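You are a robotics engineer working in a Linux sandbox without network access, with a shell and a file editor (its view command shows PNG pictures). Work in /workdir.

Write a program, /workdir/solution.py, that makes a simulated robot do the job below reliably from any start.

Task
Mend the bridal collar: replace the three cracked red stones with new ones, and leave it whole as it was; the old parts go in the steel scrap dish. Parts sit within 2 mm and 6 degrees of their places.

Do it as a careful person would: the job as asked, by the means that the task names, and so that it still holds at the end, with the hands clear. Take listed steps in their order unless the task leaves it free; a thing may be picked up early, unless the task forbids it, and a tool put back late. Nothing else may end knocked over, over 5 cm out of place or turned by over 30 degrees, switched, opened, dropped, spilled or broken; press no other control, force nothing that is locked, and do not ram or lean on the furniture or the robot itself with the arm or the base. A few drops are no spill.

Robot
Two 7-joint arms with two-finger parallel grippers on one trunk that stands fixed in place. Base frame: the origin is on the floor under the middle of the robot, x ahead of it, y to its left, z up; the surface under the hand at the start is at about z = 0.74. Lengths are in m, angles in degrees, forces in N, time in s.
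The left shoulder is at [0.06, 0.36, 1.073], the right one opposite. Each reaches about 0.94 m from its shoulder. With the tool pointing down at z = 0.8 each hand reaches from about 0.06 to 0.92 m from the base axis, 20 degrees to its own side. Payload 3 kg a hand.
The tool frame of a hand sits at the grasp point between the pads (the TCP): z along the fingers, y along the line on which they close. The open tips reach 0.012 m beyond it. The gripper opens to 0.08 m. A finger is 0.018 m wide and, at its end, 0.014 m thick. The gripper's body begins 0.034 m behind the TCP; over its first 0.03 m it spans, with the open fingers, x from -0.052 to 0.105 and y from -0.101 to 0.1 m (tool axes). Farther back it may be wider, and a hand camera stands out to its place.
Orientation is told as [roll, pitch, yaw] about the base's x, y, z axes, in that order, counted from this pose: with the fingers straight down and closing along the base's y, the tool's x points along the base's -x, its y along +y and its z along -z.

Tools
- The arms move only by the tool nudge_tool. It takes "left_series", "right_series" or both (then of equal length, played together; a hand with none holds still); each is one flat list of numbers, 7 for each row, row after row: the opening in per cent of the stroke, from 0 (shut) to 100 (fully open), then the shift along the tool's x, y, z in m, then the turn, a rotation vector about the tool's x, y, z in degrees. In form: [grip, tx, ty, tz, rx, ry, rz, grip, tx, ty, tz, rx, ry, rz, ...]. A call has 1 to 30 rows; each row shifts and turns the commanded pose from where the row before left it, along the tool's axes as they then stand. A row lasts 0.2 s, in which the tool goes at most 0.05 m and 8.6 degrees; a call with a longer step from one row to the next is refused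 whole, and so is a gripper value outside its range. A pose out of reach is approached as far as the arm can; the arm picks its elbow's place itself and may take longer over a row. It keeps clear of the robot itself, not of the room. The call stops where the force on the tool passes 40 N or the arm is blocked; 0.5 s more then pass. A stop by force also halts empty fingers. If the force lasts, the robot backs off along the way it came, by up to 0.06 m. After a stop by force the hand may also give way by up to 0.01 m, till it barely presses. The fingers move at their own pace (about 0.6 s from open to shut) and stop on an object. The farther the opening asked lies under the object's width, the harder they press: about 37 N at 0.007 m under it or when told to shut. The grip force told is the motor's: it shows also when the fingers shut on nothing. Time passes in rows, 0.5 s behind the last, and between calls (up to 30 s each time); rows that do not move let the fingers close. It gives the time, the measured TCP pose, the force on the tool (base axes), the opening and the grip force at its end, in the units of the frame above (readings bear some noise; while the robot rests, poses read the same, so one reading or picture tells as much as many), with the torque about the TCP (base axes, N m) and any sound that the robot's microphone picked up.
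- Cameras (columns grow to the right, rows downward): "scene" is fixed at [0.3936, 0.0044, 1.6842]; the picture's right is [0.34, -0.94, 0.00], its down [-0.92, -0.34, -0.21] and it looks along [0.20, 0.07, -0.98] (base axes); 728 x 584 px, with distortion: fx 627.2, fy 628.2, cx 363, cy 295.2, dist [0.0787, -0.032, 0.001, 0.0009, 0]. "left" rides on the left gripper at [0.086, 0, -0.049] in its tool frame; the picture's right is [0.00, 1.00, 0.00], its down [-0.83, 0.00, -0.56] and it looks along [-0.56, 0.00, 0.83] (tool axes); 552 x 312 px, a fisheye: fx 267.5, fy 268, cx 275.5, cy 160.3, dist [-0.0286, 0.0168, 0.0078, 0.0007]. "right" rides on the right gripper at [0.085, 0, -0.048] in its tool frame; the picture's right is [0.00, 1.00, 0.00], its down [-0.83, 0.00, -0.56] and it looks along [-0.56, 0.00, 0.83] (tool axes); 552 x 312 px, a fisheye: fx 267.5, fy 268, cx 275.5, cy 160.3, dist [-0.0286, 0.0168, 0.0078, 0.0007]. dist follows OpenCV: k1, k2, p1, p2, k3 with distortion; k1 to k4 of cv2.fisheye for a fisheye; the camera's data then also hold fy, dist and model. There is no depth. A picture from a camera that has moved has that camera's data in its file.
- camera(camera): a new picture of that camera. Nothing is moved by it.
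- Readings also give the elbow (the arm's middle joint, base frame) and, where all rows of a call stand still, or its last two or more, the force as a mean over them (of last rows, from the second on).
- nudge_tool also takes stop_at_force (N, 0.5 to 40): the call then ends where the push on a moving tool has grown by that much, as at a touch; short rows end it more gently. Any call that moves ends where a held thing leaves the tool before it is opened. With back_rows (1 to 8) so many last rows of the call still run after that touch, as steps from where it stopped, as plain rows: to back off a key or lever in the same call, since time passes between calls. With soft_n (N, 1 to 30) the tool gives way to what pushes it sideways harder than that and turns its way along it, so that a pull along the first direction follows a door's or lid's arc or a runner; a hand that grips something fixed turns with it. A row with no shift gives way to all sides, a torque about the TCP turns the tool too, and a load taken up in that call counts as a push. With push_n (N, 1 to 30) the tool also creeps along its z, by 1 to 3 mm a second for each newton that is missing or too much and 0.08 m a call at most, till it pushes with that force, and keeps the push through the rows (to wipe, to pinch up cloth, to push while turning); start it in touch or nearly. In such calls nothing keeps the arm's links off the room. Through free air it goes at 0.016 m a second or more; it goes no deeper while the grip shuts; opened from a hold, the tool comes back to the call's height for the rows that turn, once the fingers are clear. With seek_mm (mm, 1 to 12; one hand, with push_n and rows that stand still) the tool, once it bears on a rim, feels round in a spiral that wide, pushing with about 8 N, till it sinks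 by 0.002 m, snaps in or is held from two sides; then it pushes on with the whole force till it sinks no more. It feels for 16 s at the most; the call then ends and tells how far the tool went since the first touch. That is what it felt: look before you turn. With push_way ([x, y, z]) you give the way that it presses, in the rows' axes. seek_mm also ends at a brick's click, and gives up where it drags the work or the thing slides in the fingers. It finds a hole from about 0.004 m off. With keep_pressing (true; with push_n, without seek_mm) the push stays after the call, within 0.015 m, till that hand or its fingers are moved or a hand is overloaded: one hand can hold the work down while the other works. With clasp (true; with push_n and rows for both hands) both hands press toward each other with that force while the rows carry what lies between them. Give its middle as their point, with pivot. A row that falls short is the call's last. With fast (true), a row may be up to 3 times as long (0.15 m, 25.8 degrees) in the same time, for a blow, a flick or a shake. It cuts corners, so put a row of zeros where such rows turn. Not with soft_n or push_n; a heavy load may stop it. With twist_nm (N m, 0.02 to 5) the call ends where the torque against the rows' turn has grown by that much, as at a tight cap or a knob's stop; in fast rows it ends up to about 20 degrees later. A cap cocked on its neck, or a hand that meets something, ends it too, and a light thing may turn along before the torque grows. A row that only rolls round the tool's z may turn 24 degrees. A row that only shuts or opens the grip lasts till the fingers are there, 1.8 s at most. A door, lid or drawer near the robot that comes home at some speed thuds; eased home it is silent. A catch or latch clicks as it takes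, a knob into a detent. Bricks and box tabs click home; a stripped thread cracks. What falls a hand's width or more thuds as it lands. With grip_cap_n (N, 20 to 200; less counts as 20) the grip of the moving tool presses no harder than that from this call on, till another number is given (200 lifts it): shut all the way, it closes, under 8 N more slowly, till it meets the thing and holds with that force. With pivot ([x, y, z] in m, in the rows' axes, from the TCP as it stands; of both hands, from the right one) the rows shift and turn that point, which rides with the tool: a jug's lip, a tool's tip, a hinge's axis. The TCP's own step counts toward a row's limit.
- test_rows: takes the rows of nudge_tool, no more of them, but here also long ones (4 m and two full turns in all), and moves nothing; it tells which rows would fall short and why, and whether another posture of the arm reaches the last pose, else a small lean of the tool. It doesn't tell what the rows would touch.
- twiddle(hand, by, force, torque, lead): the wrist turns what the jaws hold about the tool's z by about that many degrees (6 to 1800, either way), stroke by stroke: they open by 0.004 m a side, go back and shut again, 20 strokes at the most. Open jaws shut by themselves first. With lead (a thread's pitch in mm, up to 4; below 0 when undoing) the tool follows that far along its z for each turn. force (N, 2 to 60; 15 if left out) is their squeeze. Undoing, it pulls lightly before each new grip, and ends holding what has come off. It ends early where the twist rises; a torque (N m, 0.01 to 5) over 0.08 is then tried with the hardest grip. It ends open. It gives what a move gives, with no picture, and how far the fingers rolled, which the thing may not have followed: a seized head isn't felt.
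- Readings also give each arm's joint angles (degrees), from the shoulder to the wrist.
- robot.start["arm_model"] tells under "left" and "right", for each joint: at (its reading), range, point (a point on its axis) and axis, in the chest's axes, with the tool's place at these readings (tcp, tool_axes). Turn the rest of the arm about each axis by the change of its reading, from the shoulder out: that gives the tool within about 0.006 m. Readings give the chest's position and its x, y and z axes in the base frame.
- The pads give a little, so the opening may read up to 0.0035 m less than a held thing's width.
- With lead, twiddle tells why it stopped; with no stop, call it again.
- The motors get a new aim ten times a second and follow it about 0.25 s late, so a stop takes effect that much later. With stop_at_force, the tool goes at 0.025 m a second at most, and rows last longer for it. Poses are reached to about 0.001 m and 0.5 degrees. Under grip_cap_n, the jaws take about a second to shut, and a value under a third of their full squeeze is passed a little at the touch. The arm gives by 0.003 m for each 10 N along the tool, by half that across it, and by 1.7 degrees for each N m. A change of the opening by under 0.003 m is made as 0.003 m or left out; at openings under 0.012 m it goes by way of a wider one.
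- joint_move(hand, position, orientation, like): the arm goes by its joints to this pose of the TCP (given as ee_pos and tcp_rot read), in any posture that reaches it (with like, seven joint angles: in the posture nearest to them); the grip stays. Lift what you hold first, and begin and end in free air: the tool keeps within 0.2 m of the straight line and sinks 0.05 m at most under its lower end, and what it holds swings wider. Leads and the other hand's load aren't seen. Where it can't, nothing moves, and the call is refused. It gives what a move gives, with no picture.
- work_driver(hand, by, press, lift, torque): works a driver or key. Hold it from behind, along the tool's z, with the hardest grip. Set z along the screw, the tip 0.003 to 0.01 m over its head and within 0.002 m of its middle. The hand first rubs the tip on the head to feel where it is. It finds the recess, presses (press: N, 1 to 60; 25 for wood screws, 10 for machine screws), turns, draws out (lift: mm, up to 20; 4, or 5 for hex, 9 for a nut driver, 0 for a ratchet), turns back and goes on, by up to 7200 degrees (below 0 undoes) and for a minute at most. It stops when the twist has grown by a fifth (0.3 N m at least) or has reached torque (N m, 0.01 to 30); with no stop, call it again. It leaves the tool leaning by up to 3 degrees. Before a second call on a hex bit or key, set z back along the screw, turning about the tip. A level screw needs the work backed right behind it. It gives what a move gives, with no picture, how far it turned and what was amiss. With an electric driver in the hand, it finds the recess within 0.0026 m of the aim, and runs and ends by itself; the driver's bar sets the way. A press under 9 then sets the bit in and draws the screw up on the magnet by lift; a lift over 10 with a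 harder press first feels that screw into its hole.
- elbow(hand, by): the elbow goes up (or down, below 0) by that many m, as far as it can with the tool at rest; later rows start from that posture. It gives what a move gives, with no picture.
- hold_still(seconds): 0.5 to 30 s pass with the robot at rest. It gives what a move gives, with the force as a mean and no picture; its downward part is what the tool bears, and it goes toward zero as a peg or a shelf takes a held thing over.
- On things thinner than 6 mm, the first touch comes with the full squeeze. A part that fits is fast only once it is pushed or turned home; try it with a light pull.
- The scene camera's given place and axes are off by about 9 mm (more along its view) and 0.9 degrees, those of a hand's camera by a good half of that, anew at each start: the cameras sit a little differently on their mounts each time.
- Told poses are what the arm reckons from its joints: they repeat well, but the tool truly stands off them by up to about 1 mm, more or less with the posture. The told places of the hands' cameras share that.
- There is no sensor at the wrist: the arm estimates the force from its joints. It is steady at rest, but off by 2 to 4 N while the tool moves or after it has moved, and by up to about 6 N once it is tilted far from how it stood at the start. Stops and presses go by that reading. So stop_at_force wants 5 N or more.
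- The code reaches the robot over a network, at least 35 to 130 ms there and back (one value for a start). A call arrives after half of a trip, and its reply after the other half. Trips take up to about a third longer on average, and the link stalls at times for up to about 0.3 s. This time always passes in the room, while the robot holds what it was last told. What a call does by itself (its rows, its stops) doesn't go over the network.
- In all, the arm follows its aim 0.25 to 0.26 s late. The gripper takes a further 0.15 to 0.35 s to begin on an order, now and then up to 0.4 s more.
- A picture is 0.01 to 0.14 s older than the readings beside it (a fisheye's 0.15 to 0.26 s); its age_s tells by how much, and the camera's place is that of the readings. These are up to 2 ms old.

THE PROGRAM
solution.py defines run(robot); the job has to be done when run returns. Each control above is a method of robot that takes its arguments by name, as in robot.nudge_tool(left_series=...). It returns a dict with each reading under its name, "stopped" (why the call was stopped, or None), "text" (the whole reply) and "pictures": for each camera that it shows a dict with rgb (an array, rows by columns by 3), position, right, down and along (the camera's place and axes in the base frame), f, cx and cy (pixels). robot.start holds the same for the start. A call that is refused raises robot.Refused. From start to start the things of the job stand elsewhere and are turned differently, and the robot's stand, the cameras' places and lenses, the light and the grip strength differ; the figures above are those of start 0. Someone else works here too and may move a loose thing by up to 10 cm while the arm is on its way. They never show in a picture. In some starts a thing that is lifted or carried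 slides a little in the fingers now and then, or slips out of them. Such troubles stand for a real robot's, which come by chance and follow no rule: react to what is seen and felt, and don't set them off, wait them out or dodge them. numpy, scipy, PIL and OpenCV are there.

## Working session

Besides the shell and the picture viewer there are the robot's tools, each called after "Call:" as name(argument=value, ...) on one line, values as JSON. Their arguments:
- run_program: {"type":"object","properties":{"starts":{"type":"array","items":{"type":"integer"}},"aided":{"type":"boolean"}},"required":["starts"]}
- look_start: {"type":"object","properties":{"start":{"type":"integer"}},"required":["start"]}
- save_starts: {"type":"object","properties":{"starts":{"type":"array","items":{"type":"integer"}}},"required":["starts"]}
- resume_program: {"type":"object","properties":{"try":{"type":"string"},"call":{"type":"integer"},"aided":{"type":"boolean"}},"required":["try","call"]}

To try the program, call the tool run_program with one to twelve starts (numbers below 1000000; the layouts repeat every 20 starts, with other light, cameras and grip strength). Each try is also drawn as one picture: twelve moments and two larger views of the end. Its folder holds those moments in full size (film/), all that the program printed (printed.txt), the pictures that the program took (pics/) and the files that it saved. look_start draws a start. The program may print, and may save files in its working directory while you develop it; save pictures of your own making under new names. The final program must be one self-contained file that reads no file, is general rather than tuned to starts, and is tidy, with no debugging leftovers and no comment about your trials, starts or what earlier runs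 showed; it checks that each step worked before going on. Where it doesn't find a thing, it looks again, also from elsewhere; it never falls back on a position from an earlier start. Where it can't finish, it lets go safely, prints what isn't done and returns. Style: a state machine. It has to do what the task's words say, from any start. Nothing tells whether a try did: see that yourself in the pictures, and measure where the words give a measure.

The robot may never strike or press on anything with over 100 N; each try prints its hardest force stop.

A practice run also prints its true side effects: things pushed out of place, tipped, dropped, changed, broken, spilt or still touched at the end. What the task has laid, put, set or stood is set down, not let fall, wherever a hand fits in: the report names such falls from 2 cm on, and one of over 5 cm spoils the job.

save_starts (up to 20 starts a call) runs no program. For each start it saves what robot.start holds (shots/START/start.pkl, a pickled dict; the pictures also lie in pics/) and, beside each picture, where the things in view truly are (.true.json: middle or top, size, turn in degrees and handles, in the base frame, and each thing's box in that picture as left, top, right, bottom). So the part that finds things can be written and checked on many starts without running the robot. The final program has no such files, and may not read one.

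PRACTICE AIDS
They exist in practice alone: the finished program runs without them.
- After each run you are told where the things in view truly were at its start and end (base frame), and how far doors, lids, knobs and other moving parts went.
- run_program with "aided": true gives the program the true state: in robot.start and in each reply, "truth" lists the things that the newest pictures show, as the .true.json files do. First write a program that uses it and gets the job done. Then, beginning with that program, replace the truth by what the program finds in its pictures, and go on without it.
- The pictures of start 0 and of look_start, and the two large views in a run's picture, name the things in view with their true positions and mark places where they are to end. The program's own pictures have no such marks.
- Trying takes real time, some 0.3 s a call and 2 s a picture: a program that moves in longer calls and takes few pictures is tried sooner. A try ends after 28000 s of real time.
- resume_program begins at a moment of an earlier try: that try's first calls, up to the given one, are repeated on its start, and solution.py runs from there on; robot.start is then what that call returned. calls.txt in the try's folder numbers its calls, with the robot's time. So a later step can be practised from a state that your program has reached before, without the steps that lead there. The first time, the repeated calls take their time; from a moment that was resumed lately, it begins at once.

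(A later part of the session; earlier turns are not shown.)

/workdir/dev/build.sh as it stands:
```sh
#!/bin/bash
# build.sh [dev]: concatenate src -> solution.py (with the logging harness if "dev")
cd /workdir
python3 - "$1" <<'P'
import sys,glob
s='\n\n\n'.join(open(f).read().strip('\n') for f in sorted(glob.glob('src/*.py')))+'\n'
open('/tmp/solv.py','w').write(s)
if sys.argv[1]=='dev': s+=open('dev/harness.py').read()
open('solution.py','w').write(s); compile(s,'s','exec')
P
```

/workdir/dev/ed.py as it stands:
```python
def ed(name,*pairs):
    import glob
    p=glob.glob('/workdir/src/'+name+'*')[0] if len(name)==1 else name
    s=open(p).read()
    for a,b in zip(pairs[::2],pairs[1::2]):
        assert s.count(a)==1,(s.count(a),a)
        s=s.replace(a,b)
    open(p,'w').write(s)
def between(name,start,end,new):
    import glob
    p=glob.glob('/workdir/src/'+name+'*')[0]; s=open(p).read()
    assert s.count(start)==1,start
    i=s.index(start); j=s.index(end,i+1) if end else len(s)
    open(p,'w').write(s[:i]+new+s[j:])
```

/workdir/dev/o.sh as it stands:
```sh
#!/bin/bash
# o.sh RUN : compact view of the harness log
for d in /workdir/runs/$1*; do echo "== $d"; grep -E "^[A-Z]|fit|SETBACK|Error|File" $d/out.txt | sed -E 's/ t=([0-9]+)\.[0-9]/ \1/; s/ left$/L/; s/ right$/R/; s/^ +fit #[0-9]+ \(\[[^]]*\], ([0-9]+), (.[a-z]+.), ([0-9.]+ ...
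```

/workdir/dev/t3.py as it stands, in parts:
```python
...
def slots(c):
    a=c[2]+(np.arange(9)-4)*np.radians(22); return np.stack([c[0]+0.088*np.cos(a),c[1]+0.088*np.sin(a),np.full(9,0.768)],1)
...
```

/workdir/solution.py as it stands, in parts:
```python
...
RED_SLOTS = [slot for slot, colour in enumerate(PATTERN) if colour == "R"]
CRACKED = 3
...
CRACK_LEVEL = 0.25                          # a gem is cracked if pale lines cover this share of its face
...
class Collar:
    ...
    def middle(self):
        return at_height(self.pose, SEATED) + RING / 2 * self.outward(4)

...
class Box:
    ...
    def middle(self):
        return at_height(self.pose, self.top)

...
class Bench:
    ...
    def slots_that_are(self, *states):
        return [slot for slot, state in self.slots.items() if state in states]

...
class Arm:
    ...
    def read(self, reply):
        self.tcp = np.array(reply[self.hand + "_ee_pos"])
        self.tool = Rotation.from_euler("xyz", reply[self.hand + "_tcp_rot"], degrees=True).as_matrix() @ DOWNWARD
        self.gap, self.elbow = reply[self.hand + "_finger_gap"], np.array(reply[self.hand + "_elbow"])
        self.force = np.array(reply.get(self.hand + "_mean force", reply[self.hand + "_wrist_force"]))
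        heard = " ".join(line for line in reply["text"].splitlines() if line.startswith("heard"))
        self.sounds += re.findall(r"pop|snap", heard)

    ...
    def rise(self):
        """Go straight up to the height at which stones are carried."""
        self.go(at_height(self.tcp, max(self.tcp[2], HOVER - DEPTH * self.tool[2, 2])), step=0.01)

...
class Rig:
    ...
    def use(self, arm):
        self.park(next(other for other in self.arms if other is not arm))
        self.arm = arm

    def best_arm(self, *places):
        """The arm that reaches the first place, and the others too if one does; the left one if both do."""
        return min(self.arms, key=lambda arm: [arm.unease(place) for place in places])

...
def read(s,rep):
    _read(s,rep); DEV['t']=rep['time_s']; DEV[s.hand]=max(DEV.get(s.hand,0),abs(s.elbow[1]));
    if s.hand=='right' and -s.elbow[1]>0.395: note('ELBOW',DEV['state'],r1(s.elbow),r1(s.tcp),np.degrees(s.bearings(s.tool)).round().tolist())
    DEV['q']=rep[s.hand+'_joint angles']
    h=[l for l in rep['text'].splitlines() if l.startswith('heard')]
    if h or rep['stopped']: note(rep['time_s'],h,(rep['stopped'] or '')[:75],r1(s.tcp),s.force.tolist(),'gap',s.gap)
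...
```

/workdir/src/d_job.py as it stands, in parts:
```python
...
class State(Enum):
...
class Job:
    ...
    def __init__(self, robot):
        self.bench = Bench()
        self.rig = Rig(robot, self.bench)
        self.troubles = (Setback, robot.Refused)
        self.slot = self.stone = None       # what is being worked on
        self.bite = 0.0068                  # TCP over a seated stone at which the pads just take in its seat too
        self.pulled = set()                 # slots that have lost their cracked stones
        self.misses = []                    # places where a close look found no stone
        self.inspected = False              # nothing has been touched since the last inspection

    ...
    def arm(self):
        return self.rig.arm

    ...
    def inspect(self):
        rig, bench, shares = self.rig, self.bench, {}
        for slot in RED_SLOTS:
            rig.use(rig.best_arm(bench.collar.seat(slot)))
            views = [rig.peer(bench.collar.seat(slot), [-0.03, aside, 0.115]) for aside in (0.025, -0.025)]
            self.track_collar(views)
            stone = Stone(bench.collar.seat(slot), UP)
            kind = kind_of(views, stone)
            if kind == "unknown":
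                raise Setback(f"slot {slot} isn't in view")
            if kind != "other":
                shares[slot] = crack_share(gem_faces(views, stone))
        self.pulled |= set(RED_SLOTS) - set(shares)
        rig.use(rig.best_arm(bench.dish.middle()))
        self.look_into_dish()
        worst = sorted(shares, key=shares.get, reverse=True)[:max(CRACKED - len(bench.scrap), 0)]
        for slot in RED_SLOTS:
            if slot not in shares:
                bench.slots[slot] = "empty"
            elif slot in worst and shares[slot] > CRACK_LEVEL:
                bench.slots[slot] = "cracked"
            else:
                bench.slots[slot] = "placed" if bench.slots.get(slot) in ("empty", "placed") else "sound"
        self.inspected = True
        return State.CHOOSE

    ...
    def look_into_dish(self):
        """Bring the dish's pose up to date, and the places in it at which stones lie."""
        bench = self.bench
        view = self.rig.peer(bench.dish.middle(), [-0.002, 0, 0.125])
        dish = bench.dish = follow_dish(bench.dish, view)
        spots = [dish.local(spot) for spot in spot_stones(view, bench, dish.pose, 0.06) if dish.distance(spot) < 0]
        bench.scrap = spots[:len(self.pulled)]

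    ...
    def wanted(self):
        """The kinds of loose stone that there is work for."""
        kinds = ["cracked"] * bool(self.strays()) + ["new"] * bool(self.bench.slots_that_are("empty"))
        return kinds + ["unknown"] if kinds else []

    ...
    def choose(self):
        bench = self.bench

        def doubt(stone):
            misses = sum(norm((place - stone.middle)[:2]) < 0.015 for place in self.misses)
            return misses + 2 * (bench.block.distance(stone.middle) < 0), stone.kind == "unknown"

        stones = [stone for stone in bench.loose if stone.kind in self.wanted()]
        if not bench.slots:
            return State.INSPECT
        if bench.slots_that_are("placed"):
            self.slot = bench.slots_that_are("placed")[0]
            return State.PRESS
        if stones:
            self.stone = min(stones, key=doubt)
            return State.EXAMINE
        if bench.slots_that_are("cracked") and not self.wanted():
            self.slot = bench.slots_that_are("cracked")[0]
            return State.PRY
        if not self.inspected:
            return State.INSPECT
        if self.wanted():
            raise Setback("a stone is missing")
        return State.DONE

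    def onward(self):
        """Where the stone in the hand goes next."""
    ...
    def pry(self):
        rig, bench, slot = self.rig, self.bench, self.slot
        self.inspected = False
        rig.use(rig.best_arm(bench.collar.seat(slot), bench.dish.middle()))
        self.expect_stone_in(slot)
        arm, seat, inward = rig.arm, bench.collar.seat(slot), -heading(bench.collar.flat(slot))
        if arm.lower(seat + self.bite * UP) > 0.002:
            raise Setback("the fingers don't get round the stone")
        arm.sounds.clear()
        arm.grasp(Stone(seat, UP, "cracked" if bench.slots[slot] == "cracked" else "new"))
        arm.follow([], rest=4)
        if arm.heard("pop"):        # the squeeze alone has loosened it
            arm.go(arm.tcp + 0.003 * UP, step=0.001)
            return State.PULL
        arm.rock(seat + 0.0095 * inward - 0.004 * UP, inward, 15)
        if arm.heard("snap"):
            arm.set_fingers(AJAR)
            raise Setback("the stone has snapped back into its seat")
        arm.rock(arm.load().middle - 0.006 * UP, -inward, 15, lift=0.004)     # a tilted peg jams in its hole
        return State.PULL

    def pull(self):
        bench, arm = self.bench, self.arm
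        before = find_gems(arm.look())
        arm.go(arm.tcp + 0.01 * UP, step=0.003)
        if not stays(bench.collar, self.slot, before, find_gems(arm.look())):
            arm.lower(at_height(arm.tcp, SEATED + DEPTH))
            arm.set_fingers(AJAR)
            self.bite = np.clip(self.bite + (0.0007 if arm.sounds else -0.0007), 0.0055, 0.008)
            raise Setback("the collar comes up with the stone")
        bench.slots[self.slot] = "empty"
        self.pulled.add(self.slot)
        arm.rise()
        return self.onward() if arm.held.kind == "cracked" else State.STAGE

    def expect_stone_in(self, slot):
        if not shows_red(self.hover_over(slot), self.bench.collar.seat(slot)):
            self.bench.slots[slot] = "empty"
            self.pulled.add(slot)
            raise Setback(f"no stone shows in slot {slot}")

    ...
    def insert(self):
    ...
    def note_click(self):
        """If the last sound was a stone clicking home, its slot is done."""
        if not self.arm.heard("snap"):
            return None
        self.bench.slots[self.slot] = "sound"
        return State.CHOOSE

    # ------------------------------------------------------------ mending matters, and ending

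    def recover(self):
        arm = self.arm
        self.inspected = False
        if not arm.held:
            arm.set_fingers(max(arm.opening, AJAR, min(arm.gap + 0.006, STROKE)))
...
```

Call:
run_program(starts=[410,431,452,473,494,515], aided=true)

```text
start 410: the program ran to its end; ended at 658 s after 455 calls; force stops 0; side effects: none; picture: runs/039_start410/film.png
truly, at the start (base frame, m): bridal collar middle [0.661, -0.03, 0.752], turned -98.0 degrees; red stone middle [0.689, 0.055, 0.76], turned -98.0 degrees; white stone middle [0.656, 0.052, 0.76], turned -98.0 degrees; red stone middle [0.577, 0.283, 0.757], turned 60.0 degrees; green stone middle [0.604, 0.011, 0.76], turned -98.0 degrees; red stone middle [0.643, 0.256, 0.757], turned 82.0 degrees; green stone middle [0.595, -0.054, 0.76], turned -98.0 degrees; red stone middle [0.609, -0.084, 0.76], turned -98.0 degrees; white stone middle [0.634, -0.107, 0.76], turned -98.0 degrees; red stone middle [0.502, 0.219, 0.748], turned 135.0 degrees; cracked red stone middle [0.626, 0.037, 0.76], turned -98.0 degrees; cracked red stone middle [0.593, -0.02, 0.76], turned -98.0 degrees; cracked red stone middle [0.665, -0.119, 0.76], turned -98.0 degrees; dish top [0.59, -0.22, 0.753], turned -92.0 degrees; pink stone middle [0.582, 0.19, 0.765], turned 88.0 degrees; purple stone middle [0.621, 0.171, 0.765], turned 88.0 degrees
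truly, at the end (base frame, m): bridal collar middle [0.661, -0.032, 0.752], turned -99.0 degrees; red stone middle [0.691, 0.053, 0.76], turned -99.0 degrees; white stone middle [0.657, 0.051, 0.76], turned -99.0 degrees; red stone middle [0.593, -0.021, 0.76], turned -41.0 degrees; green stone middle [0.605, 0.011, 0.76], turned -99.0 degrees; red stone middle [0.663, -0.121, 0.76], turned 16.0 degrees; green stone middle [0.594, -0.054, 0.76], turned -99.0 degrees; red stone middle [0.608, -0.085, 0.76], turned -99.0 degrees; white stone middle [0.632, -0.108, 0.76], turned -99.0 degrees; red stone middle [0.627, 0.036, 0.76], turned 154.0 degrees; cracked red stone middle [0.59, -0.247, 0.761], turned -31.0 degrees; cracked red stone middle [0.591, -0.22, 0.761], turned -92.0 degrees; cracked red stone middle [0.592, -0.193, 0.761], turned 29.0 degrees; dish top [0.591, -0.22, 0.753], turned -92.0 degrees
Insert: a stone has slipped out of the fingers.
Pick: a stone has slipped out of the fingers.
Stage: a stone has slipped out of the fingers.
The collar is mended, and the cracked stones are in the dish.

start 431: the program ran to its end; ended at 559 s after 396 calls; force stops 0; side effects: none; picture: runs/039_start431/film.png
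truly, at the start (base frame, m): bridal collar middle [0.714, 0.029, 0.752], turned -99.0 degrees; red stone middle [0.744, 0.114, 0.76], turned -99.0 degrees; white stone middle [0.71, 0.112, 0.76], turned -99.0 degrees; red stone middle [0.559, 0.353, 0.757], turned 153.0 degrees; green stone middle [0.658, 0.072, 0.76], turned -99.0 degrees; red stone middle [0.712, 0.359, 0.757], turned -106.0 degrees; green stone middle [0.648, 0.007, 0.76], turned -99.0 degrees; red stone middle [0.661, -0.024, 0.76], turned -99.0 degrees; white stone middle [0.686, -0.047, 0.76], turned -99.0 degrees; red stone middle [0.685, 0.323, 0.757], turned -111.0 degrees; cracked red stone middle [0.68, 0.097, 0.76], turned -99.0 degrees; cracked red stone middle [0.646, 0.04, 0.76], turned -99.0 degrees; cracked red stone middle [0.717, -0.06, 0.76], turned -99.0 degrees; dish top [0.645, -0.155, 0.753], turned -90.0 degrees; pink stone middle [0.625, 0.255, 0.765], turned 90.0 degrees; purple stone middle [0.665, 0.237, 0.765], turned 90.0 degrees
truly, at the end (base frame, m): bridal collar middle [0.712, 0.03, 0.752], turned -99.0 degrees; red stone middle [0.741, 0.115, 0.76], turned -99.0 degrees; white stone middle [0.708, 0.112, 0.76], turned -99.0 degrees; red stone middle [0.678, 0.097, 0.76], turned 175.0 degrees; green stone middle [0.655, 0.072, 0.76], turned -99.0 degrees; red stone middle [0.715, -0.059, 0.76], turned 66.0 degrees; green stone middle [0.646, 0.007, 0.76], turned -99.0 degrees; red stone middle [0.66, -0.024, 0.76], turned -99.0 degrees; white stone middle [0.684, -0.047, 0.76], turned -99.0 degrees; red stone middle [0.644, 0.04, 0.76], turned -99.0 degrees; cracked red stone middle [0.645, -0.182, 0.761], turned 180.0 degrees; cracked red stone middle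 [0.644, -0.153, 0.761], turned -90.0 degrees; cracked red stone middle [0.645, -0.129, 0.761], turned 30.0 degrees; dish top [0.645, -0.155, 0.753], turned -90.0 degrees
Pick: a stone has slipped out of the fingers.
Stage: a stone has slipped out of the fingers.
The collar is mended, and the cracked stones are in the dish.

start 452: the program ran to its end; ended at 683 s after 494 calls; force stops 0; side effects: none; picture: runs/039_start452/film.png
truly, at the start (base frame, m): bridal collar middle [0.681, -0.076, 0.752], turned -93.0 degrees; red stone middle [0.701, 0.012, 0.76], turned -93.0 degrees; white stone middle [0.668, 0.006, 0.76], turned -93.0 degrees; red stone middle [0.605, 0.28, 0.748], turned 151.0 degrees; green stone middle [0.62, -0.04, 0.76], turned -93.0 degrees; red stone middle [0.719, 0.226, 0.757], turned -113.0 degrees; green stone middle [0.617, -0.106, 0.76], turned -93.0 degrees; red stone middle [0.634, -0.135, 0.76], turned -93.0 degrees; white stone middle [0.661, -0.155, 0.76], turned -93.0 degrees; red stone middle [0.626, 0.228, 0.757], turned -61.0 degrees; cracked red stone middle [0.64, -0.012, 0.76], turned -93.0 degrees; cracked red stone middle [0.612, -0.072, 0.76], turned -93.0 degrees; cracked red stone middle [0.693, -0.164, 0.76], turned -93.0 degrees; dish top [0.648, -0.259, 0.753], turned -89.0 degrees; pink stone middle [0.619, 0.15, 0.765], turned 91.0 degrees; purple stone middle [0.659, 0.133, 0.765], turned 91.0 degrees
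truly, at the end (base frame, m): bridal collar middle [0.684, -0.075, 0.752], turned -93.0 degrees; red stone middle [0.705, 0.012, 0.76], turned -93.0 degrees; white stone middle [0.672, 0.006, 0.76], turned -93.0 degrees; red stone middle [0.615, -0.072, 0.76], turned 148.0 degrees; green stone middle [0.623, -0.039, 0.76], turned -93.0 degrees; red stone middle [0.695, -0.164, 0.76], turned 63.0 degrees; green stone middle [0.62, -0.105, 0.76], turned -93.0 degrees; red stone middle [0.637, -0.134, 0.76], turned -93.0 degrees; white stone middle [0.663, -0.155, 0.76], turned -93.0 degrees; red stone middle [0.643, -0.012, 0.76], turned 65.0 degrees; cracked red stone middle [0.649, -0.285, 0.761], turned -29.0 degrees; cracked red stone middle [0.647, -0.259, 0.761], turned -83.0 degrees; cracked red stone middle [0.647, -0.231, 0.761], turned 32.0 degrees; dish top [0.648, -0.259, 0.753], turned -89.0 degrees
Pick: a stone has slipped out of the fingers.
Pull: a stone has slipped out of the fingers.
Insert: the slot isn't empty.
Pull: a stone has slipped out of the fingers.
The collar is mended, and the cracked stones are in the dish.

start 473: the program ran to its end; ended at 513 s after 372 calls; force stops 1, the hardest at 40 N; side effects: none; picture: runs/039_start473/film.png
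truly, at the start (base frame, m): bridal collar middle [0.652, 0.012, 0.752], turned -93.0 degrees; red stone middle [0.674, 0.099, 0.76], turned -93.0 degrees; white stone middle [0.641, 0.094, 0.76], turned -93.0 degrees; red stone middle [0.542, 0.189, 0.757], turned -174.0 degrees; green stone middle [0.592, 0.049, 0.76], turned -93.0 degrees; red stone middle [0.636, 0.274, 0.757], turned 80.0 degrees; green stone middle [0.588, -0.017, 0.76], turned -93.0 degrees; red stone middle [0.605, -0.046, 0.76], turned -93.0 degrees; white stone middle [0.631, -0.067, 0.76], turned -93.0 degrees; red stone middle [0.519, 0.23, 0.757], turned -36.0 degrees; cracked red stone middle [0.612, 0.076, 0.76], turned -93.0 degrees; cracked red stone middle [0.584, 0.017, 0.76], turned -93.0 degrees; cracked red stone middle [0.663, -0.076, 0.76], turned -93.0 degrees; dish top [0.595, -0.205, 0.753], turned -90.0 degrees; steel scrap dish middle [0.595, -0.205, 0.758], turned -90.0 degrees; pink stone middle [0.575, 0.205, 0.765], turned 90.0 degrees
truly, at the end (base frame, m): bridal collar middle [0.653, 0.012, 0.752], turned -94.0 degrees; red stone middle [0.675, 0.099, 0.76], turned -94.0 degrees; white stone middle [0.642, 0.094, 0.76], turned -94.0 degrees; red stone middle [0.585, 0.017, 0.76], turned -131.0 degrees; green stone middle [0.593, 0.05, 0.76], turned -94.0 degrees; red stone middle [0.664, -0.076, 0.76], turned 165.0 degrees; green stone middle [0.589, -0.016, 0.76], turned -94.0 degrees; red stone middle [0.605, -0.045, 0.76], turned -94.0 degrees; white stone middle [0.631, -0.066, 0.76], turned -94.0 degrees; red stone middle [0.613, 0.077, 0.76], turned -10.0 degrees; cracked red stone middle [0.595, -0.23, 0.761], turned -30.0 degrees; cracked red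 stone middle [0.595, -0.204, 0.761], turned -90.0 degrees; cracked red stone middle [0.594, -0.179, 0.761], turned 30.0 degrees; dish top [0.595, -0.205, 0.753], turned -90.0 degrees
Pick: a stone has slipped out of the fingers.
The collar is mended, and the cracked stones are in the dish.

start 494: the program ran to its end; ended at 784 s after 535 calls; force stops 0; side effects: none; picture: runs/039_start494/film.png
truly, at the start (base frame, m): bridal collar middle [0.756, 0.043, 0.752], turned -87.0 degrees; red stone middle [0.768, 0.132, 0.76], turned -87.0 degrees; white stone middle [0.736, 0.123, 0.76], turned -87.0 degrees; red stone middle [0.598, 0.341, 0.749], turned 117.0 degrees; green stone middle [0.692, 0.073, 0.76], turned -87.0 degrees; red stone middle [0.636, 0.35, 0.757], turned -13.0 degrees; green stone middle [0.696, 0.007, 0.76], turned -87.0 degrees; red stone middle [0.716, -0.02, 0.76], turned -87.0 degrees; white stone middle [0.744, -0.038, 0.76], turned -87.0 degrees; red stone middle [0.744, 0.333, 0.757], turned 43.0 degrees; cracked red stone middle [0.709, 0.102, 0.76], turned -87.0 degrees; cracked red stone middle [0.688, 0.04, 0.76], turned -87.0 degrees; cracked red stone middle [0.777, -0.043, 0.76], turned -87.0 degrees; dish top [0.695, -0.155, 0.753], turned -90.0 degrees; pink stone middle [0.675, 0.255, 0.765], turned 90.0 degrees; purple stone middle [0.715, 0.237, 0.765], turned 90.0 degrees
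truly, at the end (base frame, m): bridal collar middle [0.752, 0.039, 0.752], turned -90.0 degrees; red stone middle [0.768, 0.127, 0.76], turned -90.0 degrees; white stone middle [0.735, 0.12, 0.76], turned -90.0 degrees; red stone middle [0.708, 0.1, 0.76], turned 34.0 degrees; green stone middle [0.689, 0.072, 0.76], turned -90.0 degrees; red stone middle [0.683, 0.039, 0.76], turned -102.0 degrees; green stone middle [0.69, 0.006, 0.76], turned -90.0 degrees; red stone middle [0.708, -0.022, 0.76], turned -90.0 degrees; white stone middle [0.735, -0.041, 0.76], turned -90.0 degrees; red stone middle [0.768, -0.049, 0.76], turned 89.0 degrees; cracked red stone middle [0.694, -0.181, 0.761], turned -170.0 degrees; cracked red stone middle [0.695, -0.154, 0.761], turned -90.0 degrees; cracked red stone middle [0.694, -0.128, 0.761], turned 31.0 degrees; dish top [0.695, -0.155, 0.753], turned -90.0 degrees
Pull: a stone has slipped out of the fingers.
Stage: a stone has slipped out of the fingers.
Stage: a stone has slipped out of the fingers.
Insert: the slot isn't empty.
The collar is mended, and the cracked stones are in the dish.

start 515: the program ran to its end; ended at 736 s after 503 calls; force stops 0; side effects: none; picture: runs/039_start515/film.png
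truly, at the start (base frame, m): bridal collar middle [0.661, 0.035, 0.752], turned -77.0 degrees; red stone middle [0.658, 0.125, 0.76], turned -77.0 degrees; white stone middle [0.627, 0.11, 0.76], turned -77.0 degrees; red stone middle [0.671, 0.311, 0.757], turned -103.0 degrees; green stone middle [0.593, 0.054, 0.76], turned -77.0 degrees; red stone middle [0.477, 0.29, 0.748], turned 139.0 degrees; green stone middle [0.608, -0.01, 0.76], turned -77.0 degrees; red stone middle [0.632, -0.034, 0.76], turned -77.0 degrees; white stone middle [0.663, -0.046, 0.76], turned -77.0 degrees; red stone middle [0.576, 0.377, 0.749], turned 29.0 degrees; cracked red stone middle [0.605, 0.086, 0.76], turned -77.0 degrees; cracked red stone middle [0.594, 0.02, 0.76], turned -77.0 degrees; cracked red stone middle [0.696, -0.047, 0.76], turned -77.0 degrees; dish top [0.595, -0.155, 0.753], turned -90.0 degrees; steel scrap dish middle [0.595, -0.155, 0.758], turned -90.0 degrees; pink stone middle [0.575, 0.255, 0.765], turned 90.0 degrees
truly, at the end (base frame, m): bridal collar middle [0.662, 0.037, 0.752], turned -77.0 degrees; red stone middle [0.657, 0.126, 0.76], turned -77.0 degrees; white stone middle [0.627, 0.111, 0.76], turned -77.0 degrees; red stone middle [0.698, -0.045, 0.76], turned 70.0 degrees; green stone middle [0.594, 0.055, 0.76], turned -77.0 degrees; red stone middle [0.605, 0.086, 0.76], turned -140.0 degrees; green stone middle [0.609, -0.009, 0.76], turned -77.0 degrees; red stone middle [0.633, -0.033, 0.76], turned -77.0 degrees; white stone middle [0.664, -0.045, 0.76], turned -77.0 degrees; red stone middle [0.595, 0.021, 0.76], turned 81.0 degrees; cracked red stone middle [0.571, -0.175, 0.761], turned -32.0 degrees; cracked red stone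 middle [0.594, -0.129, 0.761], turned -90.0 degrees; cracked red stone middle [0.596, -0.153, 0.761], turned 31.0 degrees; dish top [0.595, -0.155, 0.753], turned -90.0 degrees; pink stone middle [0.575, 0.255, 0.765], turned 90.0 degrees
Pick: a stone has slipped out of the fingers.
Scrap: a stone has slipped out of the fingers.
Pick: a stone has slipped out of the fingers.
The collar is mended, and the cracked stones are in the dish.
```

```bash
cd /workdir && python3 dev/chk.py 039 | cut -c1-250; grep -B5 -A6 -E "40 N|passe" runs/039_start473/out.txt | cut -c1-200 | head -40; dev/o.sh 039_start452
```

```text
410 t=657.4 elbows 0.3801 0.3929 | crack 0.18 0.54 | red 0.003 0.249 | stays [0.1, 0.2, 0.5] | Fz 18.14 | bad [] | [('INSERT', '#64'), ('PICK', '#72'), ('STAGE', '#80')]
431 t=559.3 elbows 0.4001 0.3671 | crack 0.12 0.52 | red 0.003 0.23 | stays [0.5, 0.3, 0.3] | Fz 16.14 | bad [] | [('PICK', '#54'), ('STAGE', '#72')]
452 t=682.6 elbows 0.37 0.4 | crack 0.1 0.48 | red 0.0 0.21 | stays [0.6, 0.3, 0.2, 0.2] | Fz 16.49 | bad [] | [('PICK', '#40'), ('PULL', '#53'), ('INSERT', '#62'), ('PULL', '#79')]
473 t=512.8 elbows 0.39 0.3711 | crack 0.11 0.52 | red 0.007 0.251 | stays [0.6, 0.8, 0.2] | Fz 15.94 | bad [] | [('PICK', '#50')]
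494 t=784.3 elbows 0.3711 0.3811 | crack 0.08 0.51 | red 0.008 0.262 | stays [0.3, 0.4, 0.1, 0.1] | Fz 17.06 | bad [] | [('PULL', '#63'), ('STAGE', '#71'), ('STAGE', '#82'), ('INSERT', '#91')]
515 t=735.8 elbows 0.4549 0.3663 | crack 0.07 0.51 | red 0.005 0.289 | stays [0.6, 0.1, 0.1] | Fz 15.49 | bad [] | [('PICK', '#40'), ('SCRAP', '#61'), ('PICK', '#73')]
    block [594.8, 204.1, 1.0] []
PICK t=234.7 #50 left
    follow #50 [0.3, -0.0, 0.0] true ([0.2, 0.3, 0.0], 0)
    lower left [540.1, 188.7, 765.0] off [-0.7, -0.7, -0.5] yaw/lean [-0.0, 0.0, -0.0] held None F [0.1, -1.5, 1.8] q [33.1, 29.4, -11.0, 132.7, 16.6, 19.3, 7.6]
    SLIP new [539.9, 188.5, 773.5]
    247.3 [] stopped in row 1 (left hand): the force on the tool passed its limit at 40  [541.4, 188.1, 778.4] [0.38, -1.58, 3.1] gap 0.0
  !! SETBACK PICK a stone has slipped out of the fingers #50
RECOVER t=248.7 #51 left
SURVEY t=250.8 #51 left
    board [632.8, -1.1, 0.1] collar [672.2, 10.2, 3073.4] dish [594.4, -205.3, -3.5] block [596.8, 206.5, 3.6] [] loose [[538.3, 186.4, 757.0], [574.0, 204.9, 769.0], [614.1, 186.3, 769.0], [634.9, 27
EXAMINE t=260.9 #55 right
    fit #57 ([539.1, 186.9, 757.0], 32, 'new', 0.0) true ('red stone', [539.0, 187.0, 757.0], 29)
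== /workdir/runs/039_start452
SURV0#0L CALI12#4R CALI32#11R SURV56#18L INSP70#22R PRY109#33R PULL125#34R SCRA128#36R EXAM143#37R (0 'new' 0.03|0) PICK154#40L   !! SETBACK PICK a stone has slipped out of the fingers #40 RECO172#41L SURV174#41L EXAM186#45R (0 'new' 0.09|0) PICK197#48L INSE211#49L PRES225#50L PRY240#51L PULL264#52R   !! SETBACK PULL a stone has slipped out of the fingers #53 RECO270#54R SURV272#54R EXAM287#58R (0 'new' 0.02|0) PICK300#61L INSE313#62L   !! SETBACK INSERT the slot isn't empty #62 RECO315#63L STAG316#63L SURV328#63L INSP343#67R PRY376#78R PULL392#79R   !! SETBACK PULL a stone has slipped out of the fingers #79 RECO397#80R SURV399#80R PRY414#84R PULL435#85R SCRA438#87R EXAM452#88R (0 'new' 0.07|0) PICK463#91L INSE480#92L PRES490#93L PRY506#94L PULL530#95R SCRA533#97R EXAM551#98R (0 'new' 0.09|0) PICK564#101L STAG574#102L EXAM588#102L (0 'new' 0.02|0) PICK602#105R INSE614#106R PRES625#107R INSP641#108R END 682 elbows 0.37 0.4 
```

```bash
cd /workdir/dev && cat > /tmp/e.py <<'E'
from ed import *
ed('d','''                bench.slots[slot] = "placed" if bench.slots.get(slot) in ("empty", "placed") else "sound"
''','''                bench.slots[slot] = "placed" if slot in self.pulled - self.clicked else "sound"
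''','''        self.pulled = set()                 # slots that have lost their cracked stones
''','''        self.pulled = set()                 # slots that have lost their cracked stones
        self.clicked = set()                # slots in which a new stone has clicked home
''','''        self.pulled |= set(RED_SLOTS) - set(shares)
        rig.use(rig.best_arm(bench.dish.middle()))
        self.look_into_dish()
        worst = sorted(shares, key=shares.get, reverse=True)[:max(CRACKED - len(bench.scrap), 0)]
        for slot in RED_SLOTS:
            if slot not in shares:
                bench.slots[slot] = "empty"
            elif slot in worst and shares[slot] > CRACK_LEVEL:
                bench.slots[slot] = "cracked"
''','''        rig.use(rig.best_arm(bench.dish.middle()))
        self.look_into_dish()
        worst = sorted(shares, key=shares.get, reverse=True)[:max(CRACKED - len(bench.scrap), 0)]
        for slot in RED_SLOTS:
            if slot not in shares:
                self.note_empty(slot)
            elif slot in worst and shares[slot] > CRACK_LEVEL:
                bench.slots[slot] = "cracked"
''','''        if bench.slots_that_are("cracked") and not self.wanted():''','''        if bench.slots_that_are("cracked") and (self.inspected or not self.wanted()):''',
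'''"cracked" if bench.slots[slot] == "cracked" else "new"))''','''"cracked" if bench.slots[slot] == "cracked" else "unknown"))''',
'''        bench.slots[self.slot] = "empty"
        self.pulled.add(self.slot)
        arm.rise()
        return self.onward() if arm.held.kind == "cracked" else State.STAGE
''','''        self.note_empty(self.slot)
        arm.rise()
        return self.onward()
''','''            self.bench.slots[slot] = "empty"
            self.pulled.add(slot)
            raise''','''            self.note_empty(slot)
            raise''','''        self.bench.slots[self.slot] = "sound"
        return State.CHOOSE
''','''        self.bench.slots[self.slot] = "sound"
        self.clicked.add(self.slot)
        return State.CHOOSE

    def note_empty(self, slot):
        self.bench.slots[slot] = "empty"
        self.pulled.add(slot)
        self.clicked.discard(slot)
''')
E
python3 -c "import sys; sys.path.insert(0,'.'); exec(open('/tmp/e.py').read())" && cd .. && dev/build.sh && sed -n '/^    def inspect/,/^    def examine/p' src/d_job.py; grep -n "UNCLICKED" solution.py
```

```text
    def inspect(self):
        rig, bench, shares = self.rig, self.bench, {}
        for slot in RED_SLOTS:
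            rig.use(rig.best_arm(bench.collar.seat(slot)))
            views = [rig.peer(bench.collar.seat(slot), [-0.03, aside, 0.115]) for aside in (0.025, -0.025)]
            self.track_collar(views)
            stone = Stone(bench.collar.seat(slot), UP)
            kind = kind_of(views, stone)
            if kind == "unknown":
                raise Setback(f"slot {slot} isn't in view")
            if kind != "other":
                shares[slot] = crack_share(gem_faces(views, stone))
        rig.use(rig.best_arm(bench.dish.middle()))
        self.look_into_dish()
        worst = sorted(shares, key=shares.get, reverse=True)[:max(CRACKED - len(bench.scrap), 0)]
        for slot in RED_SLOTS:
            if slot not in shares:
                self.note_empty(slot)
            elif slot in worst and shares[slot] > CRACK_LEVEL:
                bench.slots[slot] = "cracked"
            else:
                bench.slots[slot] = "placed" if slot in self.pulled - self.clicked else "sound"
        self.inspected = True
        return State.CHOOSE

    def examine(self):
38:UNCLICKED = 0.0012                          # a stone that is loose in its seat stands this much higher
```

```bash
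cd /workdir && cat dev/build.sh && wc -l src/*.py && cat src/a_base.py
```

```text
#!/bin/bash
# build.sh [dev]: concatenate src -> solution.py (with the logging harness if "dev")
cd /workdir
python3 - "$1" <<'P'
import sys,glob
s='\n\n\n'.join(open(f).read().strip('\n') for f in sorted(glob.glob('src/*.py')))+'\n'
open('/tmp/solv.py','w').write(s)
if sys.argv[1]=='dev': s+=open('dev/harness.py').read()
open('solution.py','w').write(s); compile(s,'s','exec')
P
  198 src/a_base.py
  403 src/b_vision.py
  366 src/c_motion.py
  405 src/d_job.py
 1372 total
"""Mend the bridal collar: pull the cracked red stones, scrap them, and click new ones in.

All seeing is done with the hand cameras, which are first calibrated on the collar itself.
Lengths are in m, angles in rad unless named in degrees, and places in the base frame.
"""
import re
from contextlib import suppress
from dataclasses import dataclass, field, replace
from enum import Enum, auto
from itertools import product

import cv2
import numpy as np
from scipy.optimize import least_squares, minimize
from scipy.spatial.transform import Rotation

HANDS = ("left", "right")
SIDE = {"left": 1, "right": -1}
UP = np.array([0.0, 0.0, 1.0])
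DOWNWARD = np.diag([-1.0, 1.0, -1.0])       # tool axes at roll = pitch = yaw = 0
SHOULDER = {hand: np.array([0.06, 0.36 * SIDE[hand], 1.073]) for hand in HANDS}
STROKE = 0.08
AJAR = 0.026                                # the opening with which the fingers go round a stone
TIP = 0.0123                                # the fingertips end this far beyond the TCP
DEPTH = 0.008                               # and the middle of a held stone lies this far beyond it
PITCHES = np.radians(range(-30, 51, 10))    # what the gripper's body allows close over the table
WRIST = 0.207                               # from the wrist's joints to the TCP
NEAR_REACH, EASY_REACH = 0.33, 0.675        # from shoulder to wrist
PARKED = {"left": np.array([0.51, 0.39, 1.19]), "right": np.array([0.51, -0.34, 1.19])}
ELBOW_ROOM = {"left": 0.52, "right": 0.39}  # how far out an elbow may go: a wall stands close on the right
TOUCH = 5                                   # N
MOST_STEPS, MOST_SETBACKS = 300, 20

TABLE = 0.74
BOARD = TABLE + 0.009
DISH_FLOOR = BOARD + 0.004
SEATED = BOARD + 0.0105                     # height of the middle of a stone in its seat
UNCLICKED = 0.0012                          # a stone that is loose in its seat stands this much higher
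HOVER = BOARD + 0.042                       # height at which a stone is carried, clear of everything
ALOFT = TABLE + 0.19                        # height at which a hand may swing freely
HALF = 0.008                                # from a stone's middle to its top, and to its peg's end
RING, PITCH = 0.088, np.radians(22)         # the collar's seats lie on this arc
PATTERN = "RWRGRGRWR"                       # red, white and green stones along it
RED_SLOTS = [slot for slot, colour in enumerate(PATTERN) if colour == "R"]
CRACKED = 3
RED_LEVEL = 0.27                            # redness that a gem exceeds and gold doesn't
CRACK_LEVEL = 0.25                          # a gem is cracked if pale lines cover this share of its face
# Pairs of circles (radius, height over the stone's middle) that span gem, collet and peg.
STONE = np.array([[7.4, 4.4], [6.1, 7.8], [8.1, -4.8], [9.4, 3.7], [2.1, -4.8], [2.1, -8.6]]) / 1000


class Setback(Exception):
    """A step has failed in a way that a fresh look may mend."""


def unit(v):
    return v / np.linalg.norm(v, axis=-1, keepdims=True)


def norm(v):
    return np.linalg.norm(v, axis=-1)


def turn(vector):
    return Rotation.from_rotvec(vector).as_matrix()


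def heading(angle):
    return np.stack([np.cos(angle), np.sin(angle), np.zeros_like(angle)], -1)


def at_height(point, z):
    return np.array([point[0], point[1], z])


def wrap(angle):
    return (angle + np.pi) % (2 * np.pi) - np.pi


def across(axis):
    """Two unit vectors square to the axis and to each other."""
    first = unit(np.cross(axis, UP if abs(axis[2]) < 0.9 else [1.0, 0.0, 0.0]))
    return np.array([first, np.cross(axis, first)])


def circle(count):
    return heading(np.arange(count) * 2 * np.pi / count)[:, :2]


def grid(*ranges):
    return np.stack(np.meshgrid(*ranges, indexing="ij"), -1)


def attitude(yaw, lean=(0.0, 0.0)):
    """Tool axes: pointing down and turned by the yaw, then the wrist leaned over that way."""
    return turn([-lean[1], lean[0], 0.0]) @ turn(UP * yaw) @ DOWNWARD


def pitched(yaw, pitch):
    """Tool axes pitched about the closing line; a pitch over zero raises the camera."""
    return attitude(yaw, pitch * heading(yaw))


def ramp(x, low, high):
    return np.clip((x - low) / (high - low), 0, 1)


def disc(radius):
    return cv2.getStructuringElement(cv2.MORPH_ELLIPSE, (2 * int(radius) + 1,) * 2)


# ---------------------------------------------------------------- things

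@dataclass
class Collar:
    pose: np.ndarray = None     # x, y of the arc's centre, and the bearing of the middle seat
    top = BOARD + 0.003
    radius = RING + 0.017

    def outward(self, slot):
        return heading(self.pose[2] + (np.asarray(slot) - 4) * PITCH)

    def flat(self, slot):
        """The bearing of the outermost of the six flat sides of a slot's seat."""
        return self.pose[2] + np.pi / 3 * round((slot - 4) * PITCH / (np.pi / 3))

    def middle(self):
        return at_height(self.pose, SEATED) + RING / 2 * self.outward(4)

    def seat(self, slot):
        """Where the middle of a stone is when it sits in this slot."""
        return at_height(self.pose, SEATED) + RING * self.outward(slot)

    def distance(self, points):
        """Level distance from the band, below zero over it."""
        offset = points[..., :2] - self.pose[:2]
        past = abs(wrap(np.arctan2(offset[..., 1], offset[..., 0]) - self.pose[2])) - 4.45 * PITCH
        return np.maximum(abs(norm(offset) - RING) - 0.017, past * RING)


@dataclass
class Box:
    name: str
    half: tuple                 # half lengths of the sides
    top: float
    foot: float                 # the height at which a side that faces the camera stands out against the board
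    pose: np.ndarray = None     # x, y, yaw

    @property
    def radius(self):
        return np.hypot(*self.half)

    def middle(self):
        return at_height(self.pose, self.top)

    def axes(self):
        return turn(UP * self.pose[2])[:2, :2]

    def local(self, points):
        return (points[..., :2] - self.pose[:2]) @ self.axes()

    def place(self, local, z):
        flat = self.pose[:2] + np.asarray(local) @ self.axes().T
        return np.concatenate([flat, np.broadcast_to(z, flat.shape[:-1])[..., None]], -1)

    def distance(self, points):
        """Level distance from the outline, below zero inside it."""
        over = abs(self.local(points)) - self.half
        return norm(np.maximum(over, 0)) + np.minimum(over.max(-1), 0)


@dataclass(eq=False)
class Stone:
    middle: np.ndarray
    axis: np.ndarray = None     # from the peg to the gem; None until seen from close by
    kind: str = "unknown"       # "new", "cracked", "other", or "unknown" while its gem is hidden

    def tilt(self):
        """In degrees: 0 on its peg, 180 on its gem."""
        return np.degrees(np.arccos(np.clip(self.axis[2], -1, 1)))

    def rest_height(self):
        """How high its middle is over a flat top when it touches that, tilted as it is."""
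        rims = np.array([[0.004, HALF], [0.009, 0.0037], [0.0083, -0.0045], [0.0022, -HALF]])
        return (rims[:, 0] * norm(self.axis[:2]) - rims[:, 1] * self.axis[2]).max()


@dataclass
class Camera:
    """How a camera sits on its hand, and the gains that take out its colour cast."""
    lens: np.ndarray
    axes: np.ndarray            # right, down and along as columns, in the tool frame
    gains: np.ndarray

    def moved(self, change):
        return Camera(self.lens + change[:3], self.axes @ turn(change[3:6]), self.gains)
```

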